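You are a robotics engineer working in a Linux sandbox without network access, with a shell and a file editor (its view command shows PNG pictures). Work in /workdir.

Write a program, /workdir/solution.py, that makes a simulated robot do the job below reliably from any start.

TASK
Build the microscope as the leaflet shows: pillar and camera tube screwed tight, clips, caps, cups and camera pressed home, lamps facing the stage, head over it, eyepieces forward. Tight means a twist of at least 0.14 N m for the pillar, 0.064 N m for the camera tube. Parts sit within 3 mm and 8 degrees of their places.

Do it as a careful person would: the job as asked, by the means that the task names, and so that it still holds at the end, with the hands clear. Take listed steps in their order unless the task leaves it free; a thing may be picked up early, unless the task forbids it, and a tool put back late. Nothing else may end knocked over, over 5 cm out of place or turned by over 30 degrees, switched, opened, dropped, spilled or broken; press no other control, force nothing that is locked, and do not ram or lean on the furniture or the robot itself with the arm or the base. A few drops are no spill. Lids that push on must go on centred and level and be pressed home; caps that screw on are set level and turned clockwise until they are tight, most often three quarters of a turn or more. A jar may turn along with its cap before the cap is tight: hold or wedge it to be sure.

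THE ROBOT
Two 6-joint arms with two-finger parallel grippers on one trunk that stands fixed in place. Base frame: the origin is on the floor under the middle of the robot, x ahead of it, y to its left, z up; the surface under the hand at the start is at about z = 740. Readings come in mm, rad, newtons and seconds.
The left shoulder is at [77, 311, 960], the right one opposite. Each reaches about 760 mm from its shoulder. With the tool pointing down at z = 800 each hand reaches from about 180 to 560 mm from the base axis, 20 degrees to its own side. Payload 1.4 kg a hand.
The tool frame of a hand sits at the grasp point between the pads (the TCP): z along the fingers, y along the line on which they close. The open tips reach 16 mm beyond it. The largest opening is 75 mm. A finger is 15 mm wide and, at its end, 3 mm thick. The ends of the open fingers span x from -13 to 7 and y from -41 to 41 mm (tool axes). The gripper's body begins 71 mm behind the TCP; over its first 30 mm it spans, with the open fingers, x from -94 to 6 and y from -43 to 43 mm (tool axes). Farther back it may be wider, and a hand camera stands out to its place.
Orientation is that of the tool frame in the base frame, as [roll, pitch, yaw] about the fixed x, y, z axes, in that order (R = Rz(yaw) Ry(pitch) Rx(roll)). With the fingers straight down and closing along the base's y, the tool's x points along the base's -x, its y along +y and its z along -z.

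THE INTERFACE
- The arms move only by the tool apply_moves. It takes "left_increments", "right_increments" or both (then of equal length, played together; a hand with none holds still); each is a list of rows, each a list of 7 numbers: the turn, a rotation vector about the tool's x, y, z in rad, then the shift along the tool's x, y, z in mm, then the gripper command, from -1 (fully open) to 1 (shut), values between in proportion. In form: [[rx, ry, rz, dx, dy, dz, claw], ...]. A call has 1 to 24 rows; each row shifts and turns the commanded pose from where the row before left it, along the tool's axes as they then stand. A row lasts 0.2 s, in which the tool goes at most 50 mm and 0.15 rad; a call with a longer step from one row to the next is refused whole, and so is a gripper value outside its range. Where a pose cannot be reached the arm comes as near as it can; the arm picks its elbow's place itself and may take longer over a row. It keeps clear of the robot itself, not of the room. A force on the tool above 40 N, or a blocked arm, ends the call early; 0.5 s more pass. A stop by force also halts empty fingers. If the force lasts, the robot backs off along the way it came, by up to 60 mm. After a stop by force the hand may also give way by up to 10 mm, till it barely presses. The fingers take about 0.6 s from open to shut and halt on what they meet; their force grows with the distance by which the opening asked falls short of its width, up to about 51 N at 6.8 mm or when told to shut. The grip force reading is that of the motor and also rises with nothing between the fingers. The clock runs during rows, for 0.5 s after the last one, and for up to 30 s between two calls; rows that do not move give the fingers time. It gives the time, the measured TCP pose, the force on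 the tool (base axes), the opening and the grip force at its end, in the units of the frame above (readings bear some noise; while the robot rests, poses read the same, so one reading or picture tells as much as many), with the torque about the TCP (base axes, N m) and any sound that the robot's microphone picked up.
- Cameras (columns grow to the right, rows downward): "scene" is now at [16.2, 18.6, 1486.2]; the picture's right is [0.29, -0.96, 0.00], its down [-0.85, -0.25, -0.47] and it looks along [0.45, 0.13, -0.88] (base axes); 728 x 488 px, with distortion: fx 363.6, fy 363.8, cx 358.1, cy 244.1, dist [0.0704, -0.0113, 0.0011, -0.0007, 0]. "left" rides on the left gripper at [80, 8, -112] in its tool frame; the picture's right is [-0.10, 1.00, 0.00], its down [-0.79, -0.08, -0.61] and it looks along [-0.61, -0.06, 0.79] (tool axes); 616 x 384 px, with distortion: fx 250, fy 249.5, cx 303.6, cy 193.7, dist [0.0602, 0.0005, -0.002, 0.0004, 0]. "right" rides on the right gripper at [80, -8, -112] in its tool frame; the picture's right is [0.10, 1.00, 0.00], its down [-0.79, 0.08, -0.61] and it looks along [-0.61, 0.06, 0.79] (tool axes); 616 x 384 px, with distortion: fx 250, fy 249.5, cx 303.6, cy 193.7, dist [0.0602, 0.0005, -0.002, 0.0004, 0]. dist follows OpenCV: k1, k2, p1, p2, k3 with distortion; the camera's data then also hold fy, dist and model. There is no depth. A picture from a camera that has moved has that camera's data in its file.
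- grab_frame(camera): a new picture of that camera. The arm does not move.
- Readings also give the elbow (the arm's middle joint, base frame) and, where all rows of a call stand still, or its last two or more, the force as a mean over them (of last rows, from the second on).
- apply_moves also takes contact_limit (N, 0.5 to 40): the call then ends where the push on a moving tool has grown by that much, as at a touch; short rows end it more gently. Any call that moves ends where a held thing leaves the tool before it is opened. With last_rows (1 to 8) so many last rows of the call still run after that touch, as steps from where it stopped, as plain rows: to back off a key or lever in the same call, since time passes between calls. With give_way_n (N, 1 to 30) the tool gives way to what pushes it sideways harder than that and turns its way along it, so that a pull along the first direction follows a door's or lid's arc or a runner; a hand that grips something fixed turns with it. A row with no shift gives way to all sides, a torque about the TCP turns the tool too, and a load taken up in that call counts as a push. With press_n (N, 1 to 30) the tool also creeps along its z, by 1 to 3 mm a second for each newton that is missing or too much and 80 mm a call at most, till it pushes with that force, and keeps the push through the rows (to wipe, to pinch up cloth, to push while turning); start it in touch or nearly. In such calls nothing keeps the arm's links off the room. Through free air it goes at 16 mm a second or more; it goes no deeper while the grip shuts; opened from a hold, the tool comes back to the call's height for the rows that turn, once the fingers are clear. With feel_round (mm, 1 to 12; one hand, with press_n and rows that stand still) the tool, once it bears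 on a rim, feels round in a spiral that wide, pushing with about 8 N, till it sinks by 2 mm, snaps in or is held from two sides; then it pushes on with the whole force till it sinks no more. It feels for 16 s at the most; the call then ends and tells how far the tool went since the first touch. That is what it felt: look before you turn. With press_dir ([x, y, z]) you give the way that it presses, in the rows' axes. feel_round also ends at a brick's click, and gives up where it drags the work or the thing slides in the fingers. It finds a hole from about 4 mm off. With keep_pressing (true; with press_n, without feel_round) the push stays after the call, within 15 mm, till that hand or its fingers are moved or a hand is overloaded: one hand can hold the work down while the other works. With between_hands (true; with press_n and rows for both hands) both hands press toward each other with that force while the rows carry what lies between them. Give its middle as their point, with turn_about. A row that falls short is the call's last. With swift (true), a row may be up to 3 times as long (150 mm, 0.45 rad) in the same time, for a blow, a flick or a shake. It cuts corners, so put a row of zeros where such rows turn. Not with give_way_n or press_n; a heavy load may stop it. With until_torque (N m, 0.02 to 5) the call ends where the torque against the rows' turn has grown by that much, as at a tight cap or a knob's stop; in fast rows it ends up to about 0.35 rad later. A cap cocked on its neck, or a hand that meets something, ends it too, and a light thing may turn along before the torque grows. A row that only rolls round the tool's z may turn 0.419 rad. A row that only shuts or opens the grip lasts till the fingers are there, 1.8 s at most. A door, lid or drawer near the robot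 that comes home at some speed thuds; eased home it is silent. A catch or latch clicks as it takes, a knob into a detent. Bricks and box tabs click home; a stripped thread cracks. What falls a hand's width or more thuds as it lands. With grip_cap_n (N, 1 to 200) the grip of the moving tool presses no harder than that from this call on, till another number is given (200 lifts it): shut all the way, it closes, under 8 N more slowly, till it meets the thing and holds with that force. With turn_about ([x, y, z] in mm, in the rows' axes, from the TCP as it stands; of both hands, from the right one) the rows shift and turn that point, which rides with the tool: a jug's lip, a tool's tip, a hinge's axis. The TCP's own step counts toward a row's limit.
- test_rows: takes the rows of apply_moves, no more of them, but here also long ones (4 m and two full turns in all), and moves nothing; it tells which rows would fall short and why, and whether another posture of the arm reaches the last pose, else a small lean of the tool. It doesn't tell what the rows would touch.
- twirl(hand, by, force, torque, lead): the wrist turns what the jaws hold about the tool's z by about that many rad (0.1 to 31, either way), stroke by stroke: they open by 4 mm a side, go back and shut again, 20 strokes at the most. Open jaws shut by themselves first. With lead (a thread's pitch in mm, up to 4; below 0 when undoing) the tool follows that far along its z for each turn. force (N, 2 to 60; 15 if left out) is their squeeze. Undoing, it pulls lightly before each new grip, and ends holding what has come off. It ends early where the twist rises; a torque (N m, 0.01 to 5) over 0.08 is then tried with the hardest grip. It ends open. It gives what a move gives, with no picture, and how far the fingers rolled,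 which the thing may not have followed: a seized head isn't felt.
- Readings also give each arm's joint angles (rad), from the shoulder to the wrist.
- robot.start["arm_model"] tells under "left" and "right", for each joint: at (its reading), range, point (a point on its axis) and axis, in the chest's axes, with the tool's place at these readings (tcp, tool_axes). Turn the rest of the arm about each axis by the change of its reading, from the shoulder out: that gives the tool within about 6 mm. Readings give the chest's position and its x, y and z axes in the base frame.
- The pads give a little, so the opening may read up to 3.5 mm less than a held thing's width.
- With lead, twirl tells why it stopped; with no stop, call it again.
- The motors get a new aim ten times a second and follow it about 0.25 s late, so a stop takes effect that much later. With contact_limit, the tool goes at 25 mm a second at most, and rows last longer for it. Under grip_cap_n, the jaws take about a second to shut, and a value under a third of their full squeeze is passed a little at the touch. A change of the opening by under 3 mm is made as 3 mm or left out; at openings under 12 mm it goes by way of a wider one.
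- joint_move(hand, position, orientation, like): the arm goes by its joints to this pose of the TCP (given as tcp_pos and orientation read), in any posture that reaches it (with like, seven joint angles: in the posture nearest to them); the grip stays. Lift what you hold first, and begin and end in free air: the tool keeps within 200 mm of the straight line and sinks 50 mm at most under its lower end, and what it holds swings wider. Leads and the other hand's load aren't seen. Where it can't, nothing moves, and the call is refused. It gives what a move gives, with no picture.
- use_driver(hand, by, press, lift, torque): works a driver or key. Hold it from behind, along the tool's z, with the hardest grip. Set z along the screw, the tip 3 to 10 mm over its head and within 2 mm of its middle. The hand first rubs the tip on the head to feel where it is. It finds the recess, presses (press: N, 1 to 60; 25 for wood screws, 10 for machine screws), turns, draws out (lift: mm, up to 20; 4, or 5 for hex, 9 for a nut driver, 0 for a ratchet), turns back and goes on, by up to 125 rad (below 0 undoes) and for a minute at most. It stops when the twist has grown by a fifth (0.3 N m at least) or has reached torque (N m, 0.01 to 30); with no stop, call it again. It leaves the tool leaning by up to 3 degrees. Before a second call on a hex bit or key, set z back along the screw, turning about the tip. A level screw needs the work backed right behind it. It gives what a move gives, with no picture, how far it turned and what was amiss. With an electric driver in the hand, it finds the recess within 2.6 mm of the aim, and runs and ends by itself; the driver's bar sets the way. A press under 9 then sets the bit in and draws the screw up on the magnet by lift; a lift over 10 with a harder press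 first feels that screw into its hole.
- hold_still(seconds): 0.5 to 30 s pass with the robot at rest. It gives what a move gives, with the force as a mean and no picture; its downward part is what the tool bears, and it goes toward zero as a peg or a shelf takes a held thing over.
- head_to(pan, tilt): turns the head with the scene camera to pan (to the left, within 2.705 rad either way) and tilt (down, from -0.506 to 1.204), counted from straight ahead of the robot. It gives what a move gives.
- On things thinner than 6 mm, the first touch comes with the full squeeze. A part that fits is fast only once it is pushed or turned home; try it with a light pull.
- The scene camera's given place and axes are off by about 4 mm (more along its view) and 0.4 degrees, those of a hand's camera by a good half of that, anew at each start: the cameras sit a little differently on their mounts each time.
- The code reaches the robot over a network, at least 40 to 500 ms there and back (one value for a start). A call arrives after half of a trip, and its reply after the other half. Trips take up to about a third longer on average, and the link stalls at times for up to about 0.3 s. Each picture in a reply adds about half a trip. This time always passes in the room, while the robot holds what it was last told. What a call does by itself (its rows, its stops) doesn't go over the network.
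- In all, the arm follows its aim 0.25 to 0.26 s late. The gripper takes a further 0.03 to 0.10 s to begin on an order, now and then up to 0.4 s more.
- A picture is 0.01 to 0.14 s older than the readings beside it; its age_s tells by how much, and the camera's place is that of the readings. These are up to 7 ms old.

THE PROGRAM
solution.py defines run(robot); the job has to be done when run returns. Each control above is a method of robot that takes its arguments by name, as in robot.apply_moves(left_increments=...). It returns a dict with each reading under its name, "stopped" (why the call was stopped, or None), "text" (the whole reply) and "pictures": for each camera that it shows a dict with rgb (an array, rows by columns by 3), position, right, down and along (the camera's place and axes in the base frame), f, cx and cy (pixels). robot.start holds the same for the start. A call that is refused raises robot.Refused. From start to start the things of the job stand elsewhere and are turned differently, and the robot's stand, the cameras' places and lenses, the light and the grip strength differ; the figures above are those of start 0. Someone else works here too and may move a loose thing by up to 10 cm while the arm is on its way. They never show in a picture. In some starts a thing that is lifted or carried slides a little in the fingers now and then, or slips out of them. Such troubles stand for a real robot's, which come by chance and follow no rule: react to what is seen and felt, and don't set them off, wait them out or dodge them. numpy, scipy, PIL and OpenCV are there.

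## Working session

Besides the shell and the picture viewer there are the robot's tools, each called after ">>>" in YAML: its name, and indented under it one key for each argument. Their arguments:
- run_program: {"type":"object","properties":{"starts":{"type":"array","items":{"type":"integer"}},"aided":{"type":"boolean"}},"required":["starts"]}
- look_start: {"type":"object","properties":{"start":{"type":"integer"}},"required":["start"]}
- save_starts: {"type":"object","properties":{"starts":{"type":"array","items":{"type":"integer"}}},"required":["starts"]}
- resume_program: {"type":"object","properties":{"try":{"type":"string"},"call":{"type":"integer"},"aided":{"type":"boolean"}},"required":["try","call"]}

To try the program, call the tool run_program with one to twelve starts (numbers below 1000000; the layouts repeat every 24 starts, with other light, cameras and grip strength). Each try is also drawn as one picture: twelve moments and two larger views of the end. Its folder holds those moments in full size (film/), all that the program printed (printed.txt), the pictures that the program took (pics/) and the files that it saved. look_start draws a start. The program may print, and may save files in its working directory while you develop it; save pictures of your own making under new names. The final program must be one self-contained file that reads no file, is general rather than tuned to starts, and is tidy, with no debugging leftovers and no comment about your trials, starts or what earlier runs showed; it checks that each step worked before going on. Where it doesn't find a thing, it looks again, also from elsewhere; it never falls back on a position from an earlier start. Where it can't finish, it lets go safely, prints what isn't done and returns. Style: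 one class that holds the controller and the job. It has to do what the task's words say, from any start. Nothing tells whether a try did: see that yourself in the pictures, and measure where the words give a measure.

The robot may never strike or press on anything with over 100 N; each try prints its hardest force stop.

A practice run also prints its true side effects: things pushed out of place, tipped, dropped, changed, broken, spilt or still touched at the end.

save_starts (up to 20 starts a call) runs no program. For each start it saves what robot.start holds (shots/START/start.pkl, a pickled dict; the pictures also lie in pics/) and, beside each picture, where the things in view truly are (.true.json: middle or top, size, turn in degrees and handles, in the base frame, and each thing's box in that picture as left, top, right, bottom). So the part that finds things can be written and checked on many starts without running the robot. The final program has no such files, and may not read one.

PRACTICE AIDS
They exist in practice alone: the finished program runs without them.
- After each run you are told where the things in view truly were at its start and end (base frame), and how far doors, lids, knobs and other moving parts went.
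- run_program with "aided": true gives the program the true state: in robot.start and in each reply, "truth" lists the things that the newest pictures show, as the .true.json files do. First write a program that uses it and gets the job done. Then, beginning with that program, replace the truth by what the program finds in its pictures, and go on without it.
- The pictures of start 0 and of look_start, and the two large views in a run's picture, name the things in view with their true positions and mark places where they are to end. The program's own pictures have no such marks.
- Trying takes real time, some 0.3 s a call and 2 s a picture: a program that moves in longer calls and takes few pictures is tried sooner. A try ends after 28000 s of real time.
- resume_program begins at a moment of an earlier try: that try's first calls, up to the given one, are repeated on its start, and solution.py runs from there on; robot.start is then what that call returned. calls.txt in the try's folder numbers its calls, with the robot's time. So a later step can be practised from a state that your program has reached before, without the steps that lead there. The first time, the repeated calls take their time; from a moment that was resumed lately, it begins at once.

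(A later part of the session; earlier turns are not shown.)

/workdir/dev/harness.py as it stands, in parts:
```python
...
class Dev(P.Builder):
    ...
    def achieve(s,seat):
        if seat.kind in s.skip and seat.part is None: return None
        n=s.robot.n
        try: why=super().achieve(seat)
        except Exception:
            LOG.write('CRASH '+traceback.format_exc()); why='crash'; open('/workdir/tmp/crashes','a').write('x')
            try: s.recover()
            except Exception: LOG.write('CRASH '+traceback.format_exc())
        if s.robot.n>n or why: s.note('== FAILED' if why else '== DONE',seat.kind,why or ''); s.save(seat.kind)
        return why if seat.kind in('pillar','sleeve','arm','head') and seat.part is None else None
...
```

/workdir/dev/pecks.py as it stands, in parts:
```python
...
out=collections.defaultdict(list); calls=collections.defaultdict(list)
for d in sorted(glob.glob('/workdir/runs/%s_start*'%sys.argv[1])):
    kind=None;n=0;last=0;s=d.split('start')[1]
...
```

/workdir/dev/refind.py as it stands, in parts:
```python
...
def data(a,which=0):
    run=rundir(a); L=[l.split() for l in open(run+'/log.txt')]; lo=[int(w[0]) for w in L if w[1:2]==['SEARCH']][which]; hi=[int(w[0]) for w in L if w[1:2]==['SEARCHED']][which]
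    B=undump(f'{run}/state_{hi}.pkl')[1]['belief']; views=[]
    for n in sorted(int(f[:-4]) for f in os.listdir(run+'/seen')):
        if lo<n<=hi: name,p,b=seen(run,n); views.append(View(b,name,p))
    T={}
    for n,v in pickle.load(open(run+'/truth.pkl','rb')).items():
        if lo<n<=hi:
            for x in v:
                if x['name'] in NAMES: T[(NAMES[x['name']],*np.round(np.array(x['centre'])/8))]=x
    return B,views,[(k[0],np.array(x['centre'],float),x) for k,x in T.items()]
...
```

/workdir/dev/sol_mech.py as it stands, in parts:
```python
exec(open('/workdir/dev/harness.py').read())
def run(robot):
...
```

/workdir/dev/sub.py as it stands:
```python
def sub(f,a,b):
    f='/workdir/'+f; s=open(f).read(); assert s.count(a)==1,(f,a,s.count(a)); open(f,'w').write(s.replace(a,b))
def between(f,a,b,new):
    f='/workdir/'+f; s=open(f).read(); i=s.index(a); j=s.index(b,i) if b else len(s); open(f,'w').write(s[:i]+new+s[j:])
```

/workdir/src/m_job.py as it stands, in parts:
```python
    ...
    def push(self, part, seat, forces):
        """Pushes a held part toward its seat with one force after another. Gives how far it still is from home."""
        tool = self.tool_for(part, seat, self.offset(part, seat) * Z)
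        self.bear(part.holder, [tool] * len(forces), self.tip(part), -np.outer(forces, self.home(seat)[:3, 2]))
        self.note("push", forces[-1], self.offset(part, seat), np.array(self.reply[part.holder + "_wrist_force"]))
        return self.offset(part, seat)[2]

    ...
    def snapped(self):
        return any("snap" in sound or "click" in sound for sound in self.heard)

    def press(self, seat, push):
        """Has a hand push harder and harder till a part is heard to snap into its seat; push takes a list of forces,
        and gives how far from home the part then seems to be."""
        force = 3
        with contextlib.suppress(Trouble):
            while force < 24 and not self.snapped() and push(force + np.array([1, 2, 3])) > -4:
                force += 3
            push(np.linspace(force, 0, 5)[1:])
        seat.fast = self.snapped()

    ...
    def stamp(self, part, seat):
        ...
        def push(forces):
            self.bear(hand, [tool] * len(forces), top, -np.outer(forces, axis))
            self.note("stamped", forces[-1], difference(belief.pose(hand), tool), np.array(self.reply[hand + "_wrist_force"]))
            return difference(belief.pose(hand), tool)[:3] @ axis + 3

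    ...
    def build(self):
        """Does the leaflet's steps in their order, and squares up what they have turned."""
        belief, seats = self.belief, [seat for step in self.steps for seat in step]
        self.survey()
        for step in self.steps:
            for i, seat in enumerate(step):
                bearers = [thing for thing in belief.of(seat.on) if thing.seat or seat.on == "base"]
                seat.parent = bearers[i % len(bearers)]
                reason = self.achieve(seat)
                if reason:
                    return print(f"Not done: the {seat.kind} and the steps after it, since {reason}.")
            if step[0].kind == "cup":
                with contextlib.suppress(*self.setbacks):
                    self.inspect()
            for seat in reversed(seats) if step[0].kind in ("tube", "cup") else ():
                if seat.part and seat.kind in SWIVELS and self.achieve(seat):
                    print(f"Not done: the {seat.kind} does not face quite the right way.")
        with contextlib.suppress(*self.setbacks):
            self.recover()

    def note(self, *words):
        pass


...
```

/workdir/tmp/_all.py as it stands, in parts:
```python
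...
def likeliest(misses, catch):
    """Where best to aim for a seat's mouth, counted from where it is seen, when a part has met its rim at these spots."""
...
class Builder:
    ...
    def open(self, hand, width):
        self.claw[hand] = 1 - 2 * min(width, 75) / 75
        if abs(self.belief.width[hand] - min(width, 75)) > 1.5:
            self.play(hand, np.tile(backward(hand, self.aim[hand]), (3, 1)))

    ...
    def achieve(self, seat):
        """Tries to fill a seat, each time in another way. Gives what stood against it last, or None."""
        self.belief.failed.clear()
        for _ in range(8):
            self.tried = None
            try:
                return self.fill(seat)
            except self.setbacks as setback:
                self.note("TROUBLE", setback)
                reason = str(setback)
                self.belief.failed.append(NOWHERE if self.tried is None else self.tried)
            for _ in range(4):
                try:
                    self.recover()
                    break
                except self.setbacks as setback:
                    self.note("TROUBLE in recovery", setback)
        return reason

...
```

```bash
cd /workdir/dev; python - <<'EOF'
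from sub import *
between('src/m_job.py','''        force = 3
        with contextlib.suppress(Trouble):
            while force''','''        seat.fast = self.snapped()''','''        for force in (6, 9, 12, 15, 18, 21, 24):
            pulse = np.minimum(force, [8, 4 + force / 2, force, force, force, 4 + force / 2, 8])
            try:
                if self.snapped() or push(pulse) < -4:
                    break
            except Trouble:
                if "blocked" not in str(self.reply["stopped"]):
                    break
        with contextlib.suppress(Trouble):
            push([4, 2, 0])
''')
sub('src/m_job.py','''"""Has a hand push harder and harder till a part is heard to snap into its seat; push takes a list of forces,
        and gives how far from home the part then seems to be."""''','''"""Has a hand push harder and harder till a part is heard to snap into its seat, in short spells so that the soft
        arm does not count as blocked. Push takes a list of forces, and gives how far from home the part then seems to be."""''')
sub('src/m_job.py','''self.note("push", forces[-1]''','''self.note("push", max(forces)''')
sub('src/m_job.py','''self.note("stamped", forces[-1]''','''self.note("stamped", max(forces)''')
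sub('dev/harness.py',"""        if seat.kind in s.skip and seat.part is None: return None
""","""        if seat.kind in s.skip and seat.part is None: return None
""")
sub('src/m_job.py','''                seat.parent = bearers[i % len(bearers)]
''','''                if not bearers:
                    continue
                seat.parent = bearers[i % len(bearers)]
''')
EOF
echo "LIMIT=80" > cfg.py; : > ../tmp/crashes; export OMP_NUM_THREADS=1; python -c "
from lib import *
print(likeliest(np.zeros((0,2)),1.0)); m=np.zeros((0,2))
for i in range(10):
    s=likeliest(m,1.2); m=np.vstack([m,s+np.random.normal(0,1,2)]); print(s,end='')
"
cp -r ../src ../bak/src_0100
```

```text
[0. 0.]
[0. 0.][0.3 0. ][ 0.3 -0.6][ 0.6 -0.6][1.2 0. ][-0.6  1.5][-0.6  1.5][-0.6  1.8][ 0.3 -2.1][1.5 1.5]
```

>>> run_program:
  starts: [4,5,9,10,11,14,15,19,20,21,22,23]
  aided: true

```text
start 4: the program ran to its end; ended at 3374 s after 1783 calls; force stops 1, the hardest at 40 N; side effects: none; picture: runs/035_start4/film.png
truly, at the start (base frame, mm): microscope base middle [657.0, 16.0, 760.0], turned -176.0 degrees; blue filter middle [398.0, 396.0, 755.0], turned -84.0 degrees; stage plate middle [407.0, 317.0, 756.0], turned -84.0 degrees; spot lamp middle [500.0, 449.0, 749.0], turned -65.0 degrees; spot lamp middle [512.0, 384.0, 748.0], turned 21.0 degrees; spacer sleeve middle [571.0, 209.0, 775.0], turned 117.0 degrees; focus arm middle [593.0, 331.0, 763.0], turned -87.0 degrees; microscope head middle [450.0, -294.0, 802.0], turned -122.0 degrees; eyepiece middle [336.0, 31.0, 763.0], turned -178.0 degrees; eyepiece middle [529.0, -53.0, 763.0], turned 104.0 degrees; stage clip middle [347.0, 263.0, 749.0], turned -129.0 degrees; stage clip middle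 [459.0, 225.0, 750.0], turned 74.0 degrees; pillar middle [643.0, -321.0, 824.0], turned -90.0 degrees; pillar cap middle [457.0, -400.0, 748.0], turned 24.0 degrees; camera tube middle [404.0, 30.0, 755.0], turned 106.0 degrees; microscope camera middle [504.0, 8.0, 758.0], turned -5.0 degrees
truly, at the end (base frame, mm): microscope base middle [495.0, 56.0, 760.0], turned 164.0 degrees; stage plate middle [504.0, 85.0, 761.0], turned 175.0 degrees; spot lamp middle [444.0, 59.0, 787.0], turned 108.0 degrees; spacer sleeve middle [475.0, -16.0, 805.0], turned 97.0 degrees; focus arm middle [497.0, 38.0, 862.0], turned 157.0 degrees; microscope head middle [522.0, 98.0, 884.0], turned 157.0 degrees; eyepiece middle [564.0, 125.0, 941.0], turned -167.0 degrees; eyepiece middle [512.0, 147.0, 940.0], turned -122.0 degrees; stage clip middle [476.0, 68.0, 764.0], turned 162.0 degrees; stage clip middle [522.0, 55.0, 764.0], turned 150.0 degrees; pillar middle [475.0, -16.0, 849.0], turned -60.0 degrees; pillar cap middle [475.0, -16.0, 929.0], turned 28.0 degrees; camera tube middle [348.0, 41.0, 755.0], turned 167.0 degrees; microscope camera middle [385.0, 50.0, 758.0], turned -15.0 degrees; eye cup middle [518.0, 159.0, 963.0], turned 66.0 degrees; eye cup middle [569.0, 137.0, 963.0], turned -84.0 degrees

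start 5: the program ran to its end; ended at 3003 s after 1664 calls; force stops 0; side effects: none; picture: runs/035_start5/film.png
truly, at the start (base frame, mm): microscope base middle [593.0, 158.0, 760.0], turned -98.0 degrees; blue filter middle [415.0, 572.0, 755.0], turned -89.0 degrees; stage plate middle [416.0, 492.0, 756.0], turned -89.0 degrees; spot lamp middle [314.0, 307.0, 748.0], turned -37.0 degrees; spot lamp middle [331.0, 559.0, 752.0], turned -109.0 degrees; spacer sleeve middle [529.0, 535.0, 775.0], turned -31.0 degrees; focus arm middle [632.0, 386.0, 763.0], turned -157.0 degrees; microscope head middle [776.0, -157.0, 802.0], turned -112.0 degrees; eyepiece middle [455.0, -35.0, 763.0], turned 68.0 degrees; eyepiece middle [371.0, 213.0, 763.0], turned -146.0 degrees; stage clip middle [323.0, 425.0, 745.0], turned 118.0 degrees; stage clip middle [598.0, 529.0, 745.0], turned 52.0 degrees; pillar middle [639.0, -173.0, 824.0], turned -78.0 degrees; pillar cap middle [386.0, -204.0, 748.0], turned -63.0 degrees; camera tube middle [369.0, -142.0, 755.0], turned 7.0 degrees; microscope camera middle [544.0, -303.0, 758.0], turned 98.0 degrees
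truly, at the end (base frame, mm): microscope base middle [594.0, 158.0, 760.0], turned -99.0 degrees; stage plate middle [565.0, 163.0, 761.0], turned -75.0 degrees; spot lamp middle [612.0, 207.0, 788.0], turned -48.0 degrees; spot lamp middle [599.0, 108.0, 787.0], turned -156.0 degrees; spacer sleeve middle [668.0, 147.0, 805.0], turned -109.0 degrees; focus arm middle [614.0, 125.0, 862.0], turned -67.0 degrees; microscope head middle [554.0, 100.0, 884.0], turned -69.0 degrees; eyepiece middle [526.0, 59.0, 940.0], turned 98.0 degrees; eyepiece middle [506.0, 111.0, 940.0], turned 133.0 degrees; stage clip middle [592.0, 182.0, 764.0], turned -101.0 degrees; stage clip middle [585.0, 138.0, 766.0], turned -100.0 degrees; pillar middle [668.0, 147.0, 849.0], turned -89.0 degrees; pillar cap middle [668.0, 147.0, 929.0], turned -15.0 degrees; camera tube middle [578.0, 109.0, 937.0], turned -76.0 degrees; microscope camera middle [578.0, 109.0, 969.0], turned 112.0 degrees; eye cup middle [493.0, 106.0, 963.0], turned -157.0 degrees

start 9: the program ran to its end; ended at 2917 s after 1656 calls; force stops 0; side effects: none; picture: runs/035_start9/film.png
truly, at the start (base frame, mm): microscope base middle [464.0, 89.0, 760.0], turned -86.0 degrees; blue filter middle [319.0, 490.0, 755.0], turned -92.0 degrees; stage plate middle [317.0, 410.0, 756.0], turned -92.0 degrees; spot lamp middle [586.0, 228.0, 748.0], turned -65.0 degrees; spot lamp middle [258.0, 173.0, 748.0], turned 60.0 degrees; spacer sleeve middle [459.0, 458.0, 775.0], turned 15.0 degrees; focus arm middle [554.0, 368.0, 763.0], turned 0.0 degrees; microscope head middle [261.0, 17.0, 802.0], turned -108.0 degrees; eyepiece middle [219.0, 115.0, 763.0], turned 124.0 degrees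; eyepiece middle [295.0, -83.0, 763.0], turned -111.0 degrees; stage clip middle [383.0, 403.0, 749.0], turned 9.0 degrees; stage clip middle [660.0, 492.0, 745.0], turned 62.0 degrees; pillar middle [515.0, -207.0, 824.0], turned -95.0 degrees; pillar cap middle [373.0, -359.0, 748.0], turned -22.0 degrees; camera tube middle [357.0, -204.0, 755.0], turned 55.0 degrees; microscope camera middle [372.0, -143.0, 758.0], turned 86.0 degrees
truly, at the end (base frame, mm): microscope base middle [465.0, 89.0, 760.0], turned -86.0 degrees; spot lamp middle [473.0, 139.0, 787.0], turned -29.0 degrees; focus arm middle [481.0, 88.0, 862.0], turned -84.0 degrees; microscope head middle [416.0, 85.0, 884.0], turned -97.0 degrees; eyepiece middle [372.0, 63.0, 941.0], turned 49.0 degrees; eyepiece middle [379.0, 118.0, 940.0], turned -138.0 degrees; stage clip middle [677.0, 488.0, 747.0], turned -10.0 degrees; pillar middle [539.0, 94.0, 849.0], turned -112.0 degrees; pillar cap middle [539.0, 94.0, 929.0], turned 71.0 degrees; camera tube middle [442.0, 82.0, 937.0], turned 68.0 degrees; microscope camera middle [442.0, 82.0, 969.0], turned 80.0 degrees; eye cup middle [359.0, 65.0, 963.0], turned 157.0 degrees; eye cup middle [366.0, 120.0, 963.0], turned -42.0 degrees; grey parts board middle [511.0, -137.0, 761.0], turned -95.0 degrees; grey parts board middle [315.0, 379.0, 750.0], turned -92.0 degrees

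start 10: the program ran to its end; ended at 3299 s after 1954 calls; force stops 0; side effects: none; picture: runs/035_start10/film.png
truly, at the start (base frame, mm): microscope base middle [514.0, 13.0, 760.0], turned -91.0 degrees; blue filter middle [388.0, 403.0, 755.0], turned -91.0 degrees; stage plate middle [386.0, 323.0, 756.0], turned -91.0 degrees; spot lamp middle [477.0, 143.0, 748.0], turned -143.0 degrees; spot lamp middle [334.0, -23.0, 748.0], turned 112.0 degrees; spacer sleeve middle [701.0, 295.0, 775.0], turned -109.0 degrees; focus arm middle [560.0, 253.0, 763.0], turned -1.0 degrees; microscope head middle [648.0, -169.0, 802.0], turned 21.0 degrees; eyepiece middle [275.0, 20.0, 763.0], turned 145.0 degrees; eyepiece middle [367.0, -416.0, 763.0], turned 151.0 degrees; stage clip middle [637.0, 404.0, 745.0], turned 99.0 degrees; stage clip middle [488.0, 244.0, 745.0], turned -113.0 degrees; pillar middle [508.0, -352.0, 824.0], turned -93.0 degrees; pillar cap middle [479.0, -136.0, 748.0], turned -22.0 degrees; camera tube middle [633.0, -438.0, 755.0], turned 7.0 degrees; microscope camera middle [324.0, -120.0, 758.0], turned -11.0 degrees
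truly, at the end (base frame, mm): microscope base middle [514.0, 13.0, 760.0], turned -91.0 degrees; stage plate middle [484.0, 13.0, 761.0], turned -176.0 degrees; spot lamp middle [524.0, -38.0, 787.0], turned -145.0 degrees; spot lamp middle [527.0, 63.0, 787.0], turned -38.0 degrees; spacer sleeve middle [589.0, 11.0, 805.0], turned -92.0 degrees; focus arm middle [531.0, 18.0, 862.0], turned -97.0 degrees; microscope head middle [466.0, 26.0, 884.0], turned -96.0 degrees; eyepiece middle [428.0, 58.0, 940.0], turned 177.0 degrees; eyepiece middle [422.0, 3.0, 940.0], turned -71.0 degrees; stage clip middle [508.0, -9.0, 766.0], turned -92.0 degrees; stage clip middle [508.0, 35.0, 765.0], turned -92.0 degrees; pillar middle [589.0, 11.0, 849.0], turned -30.0 degrees; pillar cap middle [589.0, 11.0, 929.0], turned -23.0 degrees; camera tube middle [492.0, 23.0, 937.0], turned 72.0 degrees; microscope camera middle [491.0, 23.0, 969.0], turned 83.0 degrees; eye cup middle [409.0, 4.0, 963.0], turned -70.0 degrees

start 11: the program ran to its end; ended at 2737 s after 1531 calls; force stops 0; side effects: none; picture: runs/035_start11/film.png
truly, at the start (base frame, mm): microscope base middle [532.0, 56.0, 760.0], turned -83.0 degrees; blue filter middle [366.0, 447.0, 755.0], turned -82.0 degrees; stage plate middle [378.0, 368.0, 756.0], turned -82.0 degrees; spot lamp middle [312.0, -99.0, 748.0], turned -113.0 degrees; spot lamp middle [573.0, 178.0, 748.0], turned -20.0 degrees; spacer sleeve middle [596.0, 399.0, 775.0], turned 106.0 degrees; focus arm middle [584.0, 282.0, 763.0], turned -105.0 degrees; microscope head middle [680.0, -107.0, 772.0], turned 150.0 degrees; eyepiece middle [291.0, -169.0, 763.0], turned 151.0 degrees; eyepiece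 middle [363.0, -313.0, 763.0], turned 102.0 degrees; stage clip middle [332.0, 273.0, 749.0], turned -175.0 degrees; stage clip middle [337.0, 182.0, 750.0], turned 151.0 degrees; pillar middle [582.0, -262.0, 824.0], turned -84.0 degrees; pillar cap middle [426.0, -89.0, 748.0], turned 49.0 degrees; camera tube middle [364.0, 58.0, 755.0], turned 2.0 degrees; microscope camera middle [330.0, -42.0, 758.0], turned -56.0 degrees
truly, at the end (base frame, mm): microscope base middle [532.0, 56.0, 760.0], turned -83.0 degrees; stage plate middle [503.0, 52.0, 761.0], turned -169.0 degrees; spot lamp middle [538.0, 107.0, 787.0], turned -30.0 degrees; spacer sleeve middle [607.0, 65.0, 805.0], turned 131.0 degrees; focus arm middle [549.0, 55.0, 862.0], turned -80.0 degrees; microscope head middle [485.0, 45.0, 884.0], turned -82.0 degrees; eyepiece middle [440.0, 67.0, 940.0], turned 125.0 degrees; eyepiece middle [448.0, 12.0, 941.0], turned -131.0 degrees; stage clip middle [524.0, 78.0, 764.0], turned -88.0 degrees; stage clip middle [529.0, 33.0, 766.0], turned -85.0 degrees; pillar cap middle [607.0, 65.0, 929.0], turned 38.0 degrees; camera tube middle [510.0, 49.0, 937.0], turned 117.0 degrees; microscope camera middle [510.0, 49.0, 969.0], turned 5.0 degrees; eye cup middle [435.0, 10.0, 963.0], turned -98.0 degrees; eye cup middle [427.0, 66.0, 963.0], turned -99.0 degrees

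start 14: the program ran to its end; ended at 2108 s after 1153 calls; force stops 0; side effects: none; picture: runs/035_start14/film.png
truly, at the start (base frame, mm): microscope base middle [499.0, 50.0, 760.0], turned -90.0 degrees; blue filter middle [339.0, 428.0, 755.0], turned -90.0 degrees; stage plate middle [339.0, 348.0, 756.0], turned -90.0 degrees; spot lamp middle [518.0, 163.0, 748.0], turned 104.0 degrees; spot lamp middle [428.0, 227.0, 754.0], turned -82.0 degrees; spacer sleeve middle [599.0, 446.0, 775.0], turned -56.0 degrees; focus arm middle [539.0, 292.0, 763.0], turned 0.0 degrees; microscope head middle [639.0, -107.0, 802.0], turned -106.0 degrees; eyepiece middle [316.0, -52.0, 763.0], turned -105.0 degrees; eyepiece middle [407.0, -106.0, 763.0], turned 162.0 degrees; stage clip middle [301.0, 32.0, 745.0], turned 180.0 degrees; stage clip middle [680.0, 166.0, 745.0], turned -19.0 degrees; pillar middle [559.0, -255.0, 824.0], turned -90.0 degrees; pillar cap middle [393.0, -393.0, 748.0], turned -133.0 degrees; camera tube middle [553.0, -430.0, 755.0], turned 105.0 degrees; microscope camera middle [382.0, -312.0, 758.0], turned 52.0 degrees
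truly, at the end (base frame, mm): microscope base middle [500.0, 50.0, 760.0], turned -90.0 degrees; stage plate middle [470.0, 50.0, 761.0], turned 163.0 degrees; spot lamp middle [521.0, 2.0, 788.0], turned -178.0 degrees; spot lamp middle [511.0, 101.0, 787.0], turned -38.0 degrees; spacer sleeve middle [599.0, 446.0, 775.0], turned -56.0 degrees; focus arm middle [539.0, 292.0, 763.0], turned 0.0 degrees; microscope head middle [639.0, -107.0, 802.0], turned -106.0 degrees; eyepiece middle [258.0, -3.0, 755.0], turned -4.0 degrees; eyepiece middle [407.0, -106.0, 763.0], turned 162.0 degrees; stage clip middle [494.0, 69.0, 765.0], turned -79.0 degrees; stage clip middle [494.0, 29.0, 764.0], turned -92.0 degrees; pillar middle [575.0, 50.0, 849.0], turned -45.0 degrees; pillar cap middle [393.0, -393.0, 748.0], turned -133.0 degrees; camera tube middle [553.0, -430.0, 755.0], turned 105.0 degrees; microscope camera middle [382.0, -312.0, 758.0], turned 52.0 degrees; eye cup middle [312.0, -169.0, 747.0], turned -164.0 degrees
Not done: the sleeve and the steps after it, since the base has been moved.

start 15: the program ran to its end; ended at 3776 s after 1895 calls; force stops 0; side effects: none; picture: runs/035_start15/film.png
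truly, at the start (base frame, mm): microscope base middle [520.0, 133.0, 760.0], turned -91.0 degrees; blue filter middle [355.0, 521.0, 755.0], turned -91.0 degrees; stage plate middle [354.0, 441.0, 756.0], turned -91.0 degrees; spot lamp middle [390.0, 570.0, 752.0], turned 166.0 degrees; spot lamp middle [592.0, 533.0, 748.0], turned -93.0 degrees; spacer sleeve middle [644.0, 261.0, 775.0], turned -56.0 degrees; focus arm middle [508.0, 545.0, 763.0], turned 173.0 degrees; microscope head middle [637.0, -321.0, 802.0], turned -27.0 degrees; eyepiece middle [509.0, 322.0, 763.0], turned 114.0 degrees; eyepiece middle [418.0, -22.0, 763.0], turned 35.0 degrees; stage clip middle [341.0, 153.0, 745.0], turned 41.0 degrees; stage clip middle [276.0, 525.0, 747.0], turned -152.0 degrees; pillar middle [588.0, -165.0, 824.0], turned -98.0 degrees; pillar cap middle [397.0, -262.0, 748.0], turned -157.0 degrees; camera tube middle [511.0, -320.0, 755.0], turned 156.0 degrees; microscope camera middle [327.0, -291.0, 758.0], turned -109.0 degrees
truly, at the end (base frame, mm): microscope base middle [521.0, 133.0, 760.0], turned -91.0 degrees; stage plate middle [491.0, 134.0, 761.0], turned -74.0 degrees; spot lamp middle [533.0, 183.0, 787.0], turned -35.0 degrees; spot lamp middle [531.0, 82.0, 787.0], turned -141.0 degrees; focus arm middle [538.0, 122.0, 862.0], turned -81.0 degrees; microscope head middle [475.0, 123.0, 884.0], turned -120.0 degrees; eyepiece middle [454.0, 167.0, 941.0], turned 144.0 degrees; eyepiece middle [426.0, 119.0, 940.0], turned 104.0 degrees; pillar cap middle [595.0, 132.0, 929.0], turned -121.0 degrees; camera tube middle [498.0, 110.0, 937.0], turned 55.0 degrees; microscope camera middle [498.0, 110.0, 969.0], turned -176.0 degrees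; eye cup middle [414.0, 125.0, 963.0], turned -20.0 degrees; eye cup middle [442.0, 174.0, 963.0], turned 21.0 degrees; grey parts board middle [353.0, 409.0, 750.0], turned -91.0 degrees; grey parts board middle [587.0, -95.0, 761.0], turned -99.0 degrees; leaflet middle [829.0, 145.0, 873.0], turned -91.0 degrees

start 19: the program ran to its end; ended at 4664 s after 1871 calls; force stops 0; side effects: tb red lead a was pushed out of place; tb green lead a was pushed out of place; picture: runs/035_start19/film.png
truly, at the start (base frame, mm): microscope base middle [444.0, 136.0, 760.0], turned -92.0 degrees; blue filter middle [400.0, 562.0, 755.0], turned -91.0 degrees; stage plate middle [399.0, 482.0, 756.0], turned -91.0 degrees; spot lamp middle [584.0, 164.0, 748.0], turned 9.0 degrees; spot lamp middle [294.0, 26.0, 748.0], turned 0.0 degrees; spacer sleeve middle [659.0, 513.0, 775.0], turned -43.0 degrees; focus arm middle [595.0, 400.0, 763.0], turned 71.0 degrees; microscope head middle [689.0, -84.0, 772.0], turned 55.0 degrees; eyepiece middle [290.0, 209.0, 763.0], turned -81.0 degrees; eyepiece middle [318.0, -93.0, 763.0], turned -98.0 degrees; stage clip middle [552.0, 586.0, 745.0], turned 67.0 degrees; stage clip middle [273.0, 64.0, 745.0], turned -135.0 degrees; pillar middle [562.0, -153.0, 824.0], turned -91.0 degrees; pillar cap middle [474.0, -315.0, 748.0], turned 71.0 degrees; camera tube middle [386.0, -143.0, 755.0], turned -7.0 degrees; microscope camera middle [401.0, -312.0, 758.0], turned 114.0 degrees
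truly, at the end (base frame, mm): microscope base middle [444.0, 135.0, 760.0], turned -92.0 degrees; stage plate middle [414.0, 137.0, 761.0], turned 138.0 degrees; spot lamp middle [454.0, 85.0, 787.0], turned -146.0 degrees; spot lamp middle [458.0, 185.0, 787.0], turned -36.0 degrees; spacer sleeve middle [519.0, 133.0, 805.0], turned -71.0 degrees; focus arm middle [461.0, 136.0, 862.0], turned -93.0 degrees; microscope head middle [396.0, 140.0, 884.0], turned -94.0 degrees; eyepiece middle [290.0, 209.0, 763.0], turned -81.0 degrees; eyepiece middle [318.0, -93.0, 763.0], turned -98.0 degrees; stage clip middle [437.0, 114.0, 765.0], turned -92.0 degrees; stage clip middle [439.0, 158.0, 765.0], turned -93.0 degrees; pillar middle [519.0, 133.0, 849.0], turned -72.0 degrees; pillar cap middle [519.0, 133.0, 929.0], turned 173.0 degrees; camera tube middle [406.0, -449.0, 755.0], turned 33.0 degrees; microscope camera middle [395.0, -328.0, 758.0], turned -150.0 degrees; eye cup middle [441.0, -247.0, 747.0], turned -112.0 degrees

start 20: the program ran to its end; ended at 2941 s after 1610 calls; force stops 0; side effects: none; picture: runs/035_start20/film.png
truly, at the start (base frame, mm): microscope base middle [459.0, -3.0, 760.0], turned -74.0 degrees; blue filter middle [314.0, 387.0, 755.0], turned -90.0 degrees; stage plate middle [314.0, 307.0, 756.0], turned -90.0 degrees; spot lamp middle [267.0, 13.0, 748.0], turned 53.0 degrees; spot lamp middle [674.0, 292.0, 748.0], turned -65.0 degrees; spacer sleeve middle [490.0, 398.0, 775.0], turned 161.0 degrees; focus arm middle [581.0, 216.0, 763.0], turned 34.0 degrees; microscope head middle [567.0, -228.0, 806.0], turned -104.0 degrees; eyepiece middle [235.0, -51.0, 763.0], turned 13.0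 degrees; eyepiece middle [263.0, -215.0, 763.0], turned 176.0 degrees; stage clip middle [344.0, 170.0, 750.0], turned 44.0 degrees; stage clip middle [429.0, 335.0, 745.0], turned 101.0 degrees; pillar middle [510.0, -311.0, 824.0], turned -89.0 degrees; pillar cap middle [364.0, -189.0, 748.0], turned 127.0 degrees; camera tube middle [269.0, -154.0, 755.0], turned 102.0 degrees; microscope camera middle [307.0, -365.0, 758.0], turned -114.0 degrees
truly, at the end (base frame, mm): microscope base middle [459.0, -3.0, 760.0], turned -74.0 degrees; stage plate middle [430.0, -11.0, 761.0], turned 146.0 degrees; spot lamp middle [456.0, 48.0, 787.0], turned -20.0 degrees; spacer sleeve middle [531.0, 18.0, 805.0], turned 59.0 degrees; focus arm middle [474.0, 5.0, 862.0], turned -77.0 degrees; microscope head middle [411.0, -9.0, 884.0], turned -77.0 degrees; eyepiece middle [377.0, -46.0, 940.0], turned -111.0 degrees; eyepiece middle [364.0, 9.0, 940.0], turned 13.0 degrees; stage clip middle [460.0, -27.0, 765.0], turned -70.0 degrees; stage clip middle [448.0, 16.0, 764.0], turned -72.0 degrees; pillar middle [531.0, 18.0, 849.0], turned -99.0 degrees; pillar cap middle [531.0, 18.0, 929.0], turned 172.0 degrees; camera tube middle [436.0, -4.0, 937.0], turned 70.0 degrees; microscope camera middle [436.0, -4.0, 969.0], turned -166.0 degrees; eye cup middle [351.0, 6.0, 963.0], turned 94.0 degrees; eye cup middle [364.0, -49.0, 963.0], turned -77.0 degrees

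start 21: the program ran to its end; ended at 3207 s after 1579 calls; force stops 0; side effects: none; picture: runs/035_start21/film.png
truly, at the start (base frame, mm): microscope base middle [504.0, 46.0, 760.0], turned -96.0 degrees; blue filter middle [291.0, 459.0, 755.0], turned -84.0 degrees; stage plate middle [299.0, 379.0, 756.0], turned -84.0 degrees; spot lamp middle [378.0, 322.0, 751.0], turned -171.0 degrees; spot lamp middle [290.0, 325.0, 753.0], turned 75.0 degrees; spacer sleeve middle [658.0, 482.0, 775.0], turned -92.0 degrees; focus arm middle [556.0, 262.0, 763.0], turned 141.0 degrees; microscope head middle [458.0, -188.0, 811.0], turned -104.0 degrees; eyepiece middle [317.0, -21.0, 763.0], turned 104.0 degrees; eyepiece middle [583.0, -419.0, 763.0], turned -137.0 degrees; stage clip middle [254.0, 251.0, 750.0], turned -55.0 degrees; stage clip middle [440.0, 242.0, 745.0], turned -22.0 degrees; pillar middle [452.0, -290.0, 824.0], turned -104.0 degrees; pillar cap middle [411.0, -410.0, 748.0], turned -95.0 degrees; camera tube middle [273.0, -219.0, 755.0], turned -30.0 degrees; microscope camera middle [254.0, -100.0, 758.0], turned -58.0 degrees
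truly, at the end (base frame, mm): microscope base middle [505.0, 46.0, 760.0], turned -96.0 degrees; stage plate middle [475.0, 50.0, 761.0], turned 146.0 degrees; spot lamp middle [521.0, 96.0, 787.0], turned -45.0 degrees; spot lamp middle [511.0, -5.0, 787.0], turned -151.0 degrees; spacer sleeve middle [579.0, 39.0, 805.0], turned -159.0 degrees; focus arm middle [521.0, 47.0, 862.0], turned -99.0 degrees; microscope head middle [457.0, 58.0, 884.0], turned -98.0 degrees; eyepiece middle [421.0, 92.0, 940.0], turned 82.0 degrees; eyepiece middle [412.0, 36.0, 941.0], turned -58.0 degrees; stage clip middle [496.0, 25.0, 764.0], turned -95.0 degrees; stage clip middle [501.0, 68.0, 764.0], turned -95.0 degrees; pillar middle [579.0, 39.0, 849.0], turned -106.0 degrees; pillar cap middle [579.0, 39.0, 929.0], turned 22.0 degrees; camera tube middle [483.0, 54.0, 937.0], turned -89.0 degrees; microscope camera middle [483.0, 55.0, 969.0], turned 80.0 degrees; eye cup middle [399.0, 38.0, 963.0], turned -144.0 degrees

start 22: the program ran to its end; ended at 2882 s after 1517 calls; force stops 0; side effects: none; picture: runs/035_start22/film.png
truly, at the start (base frame, mm): microscope base middle [477.0, 65.0, 760.0], turned -88.0 degrees; blue filter middle [350.0, 439.0, 755.0], turned -89.0 degrees; stage plate middle [352.0, 359.0, 756.0], turned -89.0 degrees; spot lamp middle [487.0, 299.0, 748.0], turned -179.0 degrees; spot lamp middle [507.0, 204.0, 748.0], turned -74.0 degrees; spacer sleeve middle [635.0, 264.0, 775.0], turned 115.0 degrees; focus arm middle [581.0, 481.0, 763.0], turned 100.0 degrees; microscope head middle [725.0, -264.0, 802.0], turned 47.0 degrees; eyepiece middle [314.0, 11.0, 763.0], turned -57.0 degrees; eyepiece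 middle [317.0, -165.0, 763.0], turned 79.0 degrees; stage clip middle [336.0, 504.0, 745.0], turned -2.0 degrees; stage clip middle [669.0, 379.0, 745.0], turned 178.0 degrees; pillar middle [576.0, -249.0, 824.0], turned -85.0 degrees; pillar cap middle [446.0, -187.0, 748.0], turned -19.0 degrees; camera tube middle [471.0, 185.0, 755.0], turned -3.0 degrees; microscope camera middle [340.0, -64.0, 758.0], turned -8.0 degrees
truly, at the end (base frame, mm): microscope base middle [477.0, 65.0, 760.0], turned -88.0 degrees; stage plate middle [447.0, 64.0, 761.0], turned 166.0 degrees; spot lamp middle [490.0, 14.0, 787.0], turned -138.0 degrees; spot lamp middle [487.0, 115.0, 787.0], turned -32.0 degrees; spacer sleeve middle [552.0, 67.0, 805.0], turned 93.0 degrees; focus arm middle [493.0, 69.0, 862.0], turned -91.0 degrees; microscope head middle [428.0, 71.0, 884.0], turned -92.0 degrees; eyepiece middle [388.0, 101.0, 940.0], turned -82.0 degrees; eyepiece middle [386.0, 45.0, 941.0], turned 60.0 degrees; stage clip middle [471.0, 42.0, 764.0], turned -87.0 degrees; stage clip middle [470.0, 87.0, 765.0], turned -89.0 degrees; pillar middle [552.0, 67.0, 849.0], turned -51.0 degrees; pillar cap middle [552.0, 67.0, 929.0], turned 11.0 degrees; camera tube middle [454.0, 71.0, 937.0], turned 102.0 degrees; microscope camera middle [454.0, 71.0, 969.0], turned -2.0 degrees; eye cup middle [373.0, 45.0, 963.0], turned 164.0 degrees

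start 23: the program ran to its end; ended at 3632 s after 2170 calls; force stops 0; side effects: none; picture: runs/035_start23/film.png
truly, at the start (base frame, mm): microscope base middle [486.0, 189.0, 760.0], turned -86.0 degrees; blue filter middle [437.0, 600.0, 755.0], turned -91.0 degrees; stage plate middle [435.0, 520.0, 756.0], turned -91.0 degrees; spot lamp middle [301.0, 168.0, 748.0], turned 73.0 degrees; spot lamp middle [585.0, 317.0, 748.0], turned 134.0 degrees; spacer sleeve middle [645.0, 628.0, 775.0], turned -88.0 degrees; focus arm middle [625.0, 478.0, 763.0], turned 86.0 degrees; microscope head middle [394.0, -50.0, 802.0], turned -7.0 degrees; eyepiece middle [432.0, 51.0, 763.0], turned 67.0 degrees; eyepiece middle [277.0, -57.0, 763.0], turned -30.0 degrees; stage clip middle [384.0, 395.0, 750.0], turned 178.0 degrees; stage clip middle [291.0, 10.0, 745.0], turned -101.0 degrees; pillar middle [588.0, -128.0, 824.0], turned -114.0 degrees; pillar cap middle [351.0, -151.0, 748.0], turned -2.0 degrees; camera tube middle [415.0, -165.0, 755.0], turned -128.0 degrees; microscope camera middle [456.0, -276.0, 758.0], turned -13.0 degrees
truly, at the end (base frame, mm): microscope base middle [486.0, 189.0, 760.0], turned -86.0 degrees; stage plate middle [456.0, 187.0, 761.0], turned -179.0 degrees; spot lamp middle [495.0, 239.0, 787.0], turned -30.0 degrees; spot lamp middle [501.0, 140.0, 787.0], turned -142.0 degrees; spacer sleeve middle [562.0, 193.0, 805.0], turned -92.0 degrees; focus arm middle [574.0, 136.0, 862.0], turned 12.0 degrees; microscope head middle [565.0, 89.0, 885.0], turned -85.0 degrees; eyepiece middle [528.0, 57.0, 941.0], turned 128.0 degrees; eyepiece middle [522.0, 113.0, 942.0], turned 160.0 degrees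; stage clip middle [479.0, 210.0, 766.0], turned -85.0 degrees; stage clip middle [482.0, 166.0, 766.0], turned -86.0 degrees; pillar middle [561.0, 194.0, 849.0], turned -4.0 degrees; pillar cap middle [561.0, 193.0, 929.0], turned 50.0 degrees; camera tube middle [592.0, 91.0, 937.0], turned -80.0 degrees; microscope camera middle [592.0, 91.0, 969.0], turned 50.0 degrees; eye cup middle [515.0, 55.0, 964.0], turned 36.0 degrees
```

```bash
cd /workdir
for s in 4 5 9 10 11 14 15 19 20 21 22 23; do echo "== $s: $(grep -c TROUBLE runs/035_start$s/log.txt) troubles; $(tail -2 runs/035_start$s/log.txt | cut -c1-150 | tr '\n' '|')"; grep "FAILED\|CRASH" runs/035_start$s/log.txt | cut -c1-150; cat runs/035_start$s/printed.txt | cut -c1-150; done
```

```text
== 4: 77 troubles;                                                              ^^^^^^^^^^^^^^|AttributeError: 'NoneType' object has no attribute 'lean'|
656 == FAILED lamp the left arm cannot reach
1374 == FAILED tube the tube is not in the grip
1385 == FAILED lamp no hand can turn the lamp
1385 == FAILED clip no hand can turn the clip
CRASH Traceback (most recent call last):
== 5: 38 troubles; 1661 == SAVED lamp clock 2994 cpu 190 real 3793|1664 == END|
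1408 == FAILED arm no hand can turn the arm
1640 == FAILED arm no hand can turn the arm
1640 == FAILED lamp no hand can turn the lamp
== 9: 16 troubles;                                                              ^^^^^^^^^^^^^^|AttributeError: 'NoneType' object has no attribute 'lean'|
709 == FAILED clip no hand reaches the clip and its seat
CRASH Traceback (most recent call last):
== 10: 12 troubles; 1951 == SAVED lamp clock 3290 cpu 166 real 3994|1954 == END|
1909 == FAILED arm no hand can turn the arm
== 11: 38 troubles; 1531 == SAVED clip clock 2737 cpu 185 real 3532|1531 == END|
1265 == FAILED arm no hand can turn the arm
1265 == FAILED clip no hand can turn the clip
1492 == FAILED arm no hand can turn the arm
1531 == FAILED clip no hand can turn the clip
== 14: 15 troubles; 1153 == SAVED sleeve clock 2108 cpu 130 real 2402|1153 == END|
1153 == FAILED sleeve the base has been moved
Not done: the sleeve and the steps after it, since the base has been moved.
== 15: 25 troubles;                                                              ^^^^^^^^^^^^^^|AttributeError: 'NoneType' object has no attribute 'lean'|
841 == FAILED clip no hand reaches the clip and its seat
1633 == FAILED arm no hand can turn the arm
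1653 == FAILED clip no hand can turn the clip
CRASH Traceback (most recent call last):
== 19: 30 troubles; 1870 stroke arm left 1.14 1.14 23.22 [ 0.  0. 34.]|1871 == TIME UP|
1870 == FAILED tube the tube is not found
== 20: 29 troubles; 1610 == SAVED clip clock 2941 cpu 194 real 3727|1610 == END|
1344 == FAILED clip no hand can turn the clip
1569 == FAILED arm no hand can turn the arm
1610 == FAILED clip no hand can turn the clip
== 21: 40 troubles; 1579 == SAVED clip clock 3207 cpu 160 real 3886|1579 == END|
564 == FAILED clip the clip has not snapped in
1282 == FAILED arm no hand can turn the arm
1282 == FAILED clip no hand can press the clip home
1535 == FAILED arm no hand can turn the arm
1579 == FAILED clip no hand can press the clip home
== 22: 10 troubles; 1514 == SAVED lamp clock 2873 cpu 181 real 3687|1517 == END|
1497 == FAILED arm no hand can turn the arm
== 23: 19 troubles; 2169 stroke camera left -17.79 -17.79 58.46 [ 0.  0. 29.]|2170 == TIME UP|
1813 == FAILED camera something is in the way at the camera
```

```bash
cd /workdir; cat > dev/story.py <<'EOF'
"story.py RUN : per start, the steps with their calls and troubles"
import sys,glob,re
for run in sorted(glob.glob('/workdir/runs/%s_start*'%sys.argv[1]),key=lambda r:int(r.split('start')[-1])):
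    if len(sys.argv)>2 and run.split('start')[-1] not in sys.argv[2:]: continue
    out=[]; last=0; tr=[]
    for l in open(run+'/log.txt'):
        w=l.split()
        if 'TROUBLE' in l:
            t=re.sub(r'~.*','',l.split('TROUBLE',1)[1]).strip().replace('the ','').replace('in recovery','R:').replace('; commanded pose is now measured one','')[:70]
            if tr and tr[-1][1]==t: tr[-1][2]+=1
            else: tr.append([w[0],t,1])
        elif 'SOUND' in l and ('thud' in l or 'crack' in l or 'pop' in l): tr.append([w[1],l.split('heard:')[1].split()[0].upper(),1])
        elif w[1:2]==['SEARCHED'] and '()' not in l: tr.append([w[0],l.split('SEARCHED')[1].split('MB')[0].strip(),1])
        elif w[1:3] in(['==','DONE'],['==','FAILED']):
            n=int(w[0]); out.append('%s%s:%d'%('FAILED ' if w[2]=='FAILED' else '',w[3][:4],n-last)+(' {'+'; '.join('%s %s%s'%(a,b,' x%d'%c if c>1 else '') for a,b,c in tr)+'}' if tr else '')); last=n; tr=[]
    print(run.split('/')[-1],' '.join(out),tr or '')
EOF
python dev/story.py 035
```

```text
035_start4 filt:125 plat:179 {204 plate does not lie flat in its recess x4} clip:147 {431 something is in way at clip; 447 POP} clip:161 {608 POP} FAILED lamp:44 {655 left arm stopped: stopped in row 24 (left hand): force on tool passed ; 656 R: left arm cannot reach x4; 656 left arm cannot reach; 656 R: left arm cannot reach x4; 656 left arm cannot reach; 656 R: left arm cannot reach x4; 656 left arm cannot reach; 656 R: left arm cannot reach x4; 656 left arm cannot reach; 656 R: left arm cannot reach x4; 656 left arm cannot reach; 656 R: left arm cannot reach x4; 656 left arm cannot reach; 656 R: left arm cannot reach x4; 656 left arm cannot reach; 656 R: left arm cannot reach x4} lamp:168 {661 base has been moved; 678 camera has been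 moved; 702 eyepiece has been moved; 726 tube has been moved} pill:134 slee:56 {964 sleeve has been moved} arm:39 cap:40 head:80 {1154 left arm finds no free way} FAILED tube:201 {1178 base has been moved; 1201 eyepiece has been moved; 1229 tube is not in grip x3; 1310 base has been moved; 1344 tube is not in grip x2} head:11 FAILED lamp:0 {1385 no hand can turn lamp x8} FAILED clip:0 {1385 no hand can turn clip x8} eyep:36 eyep:126 cup:106 {1599 something is in way of cup} cup:130 {1718 eyepiece is not seen where it was} 
035_start5 filt:128 plat:49 clip:282 {197 clip is not in grip x2; 432 POP; 455 POP} clip:133 {505 something is in way at clip; 543 POP; 562 POP} lamp:38 lamp:142 {696 right arm finds no free way x2; 719 left arm finds no free way x3} pill:152 slee:36 arm:46 cap:44 head:99 {1074 right arm cannot reach; 1096 R: head has been moved} tube:168 head:88 {1333 something is in way at head x4} FAILED arm:3 {1405 no hand can turn arm x8} came:49 eyep:46 eyep:40 cup:43 cup:40 FAILED arm:14 {1638 no hand can turn arm x8} FAILED lamp:0 {1640 no hand can turn lamp x8} lamp:21 
035_start9 filt:147 plat:46 clip:465 {212 left arm stopped: stopped in row 9 (left hand): held thing left tool; 537 clip does not go in; 574 something is in way at clip; 653 POP} FAILED clip:51 {677 something is in way at clip; 686 clip has been moved; 709 no hand reaches clip and its seat x6} lamp:80 lamp:105 pill:141 slee:37 arm:42 cap:43 head:56 {1171 something is in way at head; 1175 left arm finds no free way} tube:157 {1228 something is in way at tube} head:28 {1381 something is in way at head} came:42 eyep:48 eyep:39 cup:87 {1550 something is in way of cup} cup:42 
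035_start10 filt:125 plat:63 clip:64 clip:540 {334 something is in way at clip; 679 clip does not go in; 787 POP} lamp:98 {794 left arm stopped: out of reach} lamp:119 {966 right arm finds no free way} pill:226 slee:41 arm:38 cap:46 head:81 tube:193 head:16 came:39 eyep:45 eyep:48 cup:50 cup:43 head:31 FAILED arm:3 {1906 no hand can turn arm x8} lamp:24 lamp:18 
035_start11 filt:128 plat:64 clip:91 {254 POP; 279 POP} clip:133 {327 something is in way at clip; 412 POP} lamp:81 lamp:108 {563 right arm finds no free way} pill:190 {646 right arm stopped: out of reach} slee:38 arm:38 cap:45 head:154 {934 something is in way at head; 943 head has been moved; 988 right arm finds no free way} tube:176 head:16 FAILED arm:3 {1262 no hand can turn arm x8} FAILED clip:0 {1265 no hand can turn clip x8} came:42 eyep:43 eyep:39 cup:38 cup:48 FAILED arm:17 {1490 no hand can turn arm x8} lamp:16 lamp:20 FAILED clip:3 {1528 no hand can turn clip x8} 
035_start14 filt:134 {80 eyepiece has been moved} plat:74 clip:97 {302 POP} clip:106 {407 POP} lamp:82 {428 something is in way at lamp} lamp:396 {528 right arm stopped: out of reach; 743 lamp does not go in; 844 base has been moved x2} pill:180 {930 base has been moved} FAILED slee:84 {1073 base has been moved x8} 
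035_start15 filt:128 plat:54 clip:99 FAILED clip:560 {358 right arm stopped: stopped in row 3 (right hand): held thing left tool; 384 (clip LOST); 442 (clip LOST); 496 (clip LOST); 548 (clip LOST); 548 clip is not found; 599 (clip LOST); 599 clip is not found; 651 (clip LOST); 651 clip is not found; 705 (clip LOST); 705 clip is not found; 762 (clip LOST); 762 clip is not found; 814 (clip[ 116. -173.  -15.]); 838 no hand reaches clip and its seat x2} lamp:67 lamp:134 pill:135 slee:39 arm:80 cap:46 head:104 {1408 something is in way at head} tube:168 head:16 FAILED arm:3 {1630 no hand can turn arm x8} lamp:18 FAILED clip:2 {1651 no hand can turn clip x8} came:94 eyep:37 eyep:33 cup:37 cup:41 
035_start19 filt:210 {82 (clip LOST)} plat:65 clip:160 {321 right arm stopped: stopped in row 6 (right hand): held thing left tool} clip:104 lamp:60 lamp:78 pill:123 slee:36 arm:112 {891 something is in way at arm x2} cap:80 head:231 {1044 right arm stopped: stopped in row 24 (right hand): arm was blocked; 1045 R: right arm stopped: stopped in row 9 (right hand): arm was blocked x3; 1048 R: right arm stopped: stopped in row 10 (right hand): arm was blocked; 1050 right arm stopped: stopped in row 24 (right hand): arm was blocked; 1071 head has been moved; 1094 left arm stopped: stopped in row 13 (left hand): arm was blocked; 1095 R: left arm stopped: stopped in row 10 (left hand): arm was blocked; 1096 R: left arm stopped: stopped in row 9 (left hand): arm was blocked x3; 1100 left arm stopped: stopped in row 9 (left hand): arm was blocked; 1101 R: left arm stopped: stopped in row 9 (left hand): arm was blocked x4; 1113 something is in way at head; 1134 (tube[-32. 442.  -0.]); 1147 R: head has been moved; 1166 (head LOST)} FAILED tube:611 {1285 (tube LOST); 1345 (tube LOST); 1406 (tube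 LOST); 1463 (tube LOST); 1463 tube is not found; 1518 (tube LOST); 1518 tube is not found; 1580 (tube LOST); 1580 tube is not found; 1638 (tube LOST); 1638 tube is not found; 1693 (tube LOST); 1693 tube is not found; 1753 (tube LOST); 1753 tube is not found; 1813 (tube LOST); 1813 tube is not found; 1870 (tube LOST); 1870 tube is not found} 
035_start20 filt:156 plat:214 {255 plate does not lie flat in its recess x4} clip:98 {464 POP} clip:138 {577 POP; 602 POP} lamp:61 lamp:117 pill:149 slee:37 arm:79 {1031 arm sticks on its way in} cap:48 head:44 tube:147 head:38 arm:16 FAILED clip:2 {1342 no hand can turn clip x8} came:39 eyep:37 eyep:42 cup:46 cup:47 FAILED arm:14 {1568 no hand can turn arm x8} lamp:19 lamp:20 FAILED clip:2 {1608 no hand can turn clip x8} 
035_start21 filt:137 plat:80 clip:86 {300 POP} FAILED clip:261 {421 clip has not snapped in x8} lamp:70 lamp:56 pill:211 slee:40 arm:82 cap:41 head:39 tube:157 head:19 FAILED arm:3 {1279 no hand can turn arm x8} FAILED clip:0 {1282 no hand can press clip home x8} came:40 eyep:42 eyep:42 cup:52 cup:43 head:31 FAILED arm:3 {1532 no hand can turn arm x8} lamp:20 lamp:21 FAILED clip:3 {1576 no hand can press clip home x8} 
035_start22 filt:200 {94 left arm stopped: stopped in row 18 (left hand): held thing left tool} plat:40 clip:100 clip:143 lamp:57 lamp:100 pill:204 slee:36 arm:62 cap:36 head:58 tube:134 head:30 {1184 something is in way at head} arm:20 came:44 eyep:51 eyep:66 cup:42 cup:43 head:27 FAILED arm:4 {1493 no hand can turn arm x8} lamp:17 
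035_start23 filt:125 plat:75 clip:65 {261 POP} clip:499 {585 clip does not go in; 760 POP} lamp:53 lamp:164 pill:139 slee:39 arm:81 cap:45 head:85 {1354 something is in way at head} tube:150 head:28 {1532 something is in way at head} arm:17 FAILED came:248 {1707 something is in way at camera x4; 1773 camera is not in grip; 1780 left arm cannot reach; 1793 something is in way at camera x2} eyep:35 eyep:54 cup:40 cup:94 {2020 cup has not snapped in} [['2066', 'something is in way at camera', 2], ['2103', 'left arm stopped: stopped in row 4 (left hand): held thing left tool', 1], ['2116', 'something is in way at camera', 1], ['2139', 'camera is not in grip', 2], ['2168', 'left arm cannot reach', 1]]
```

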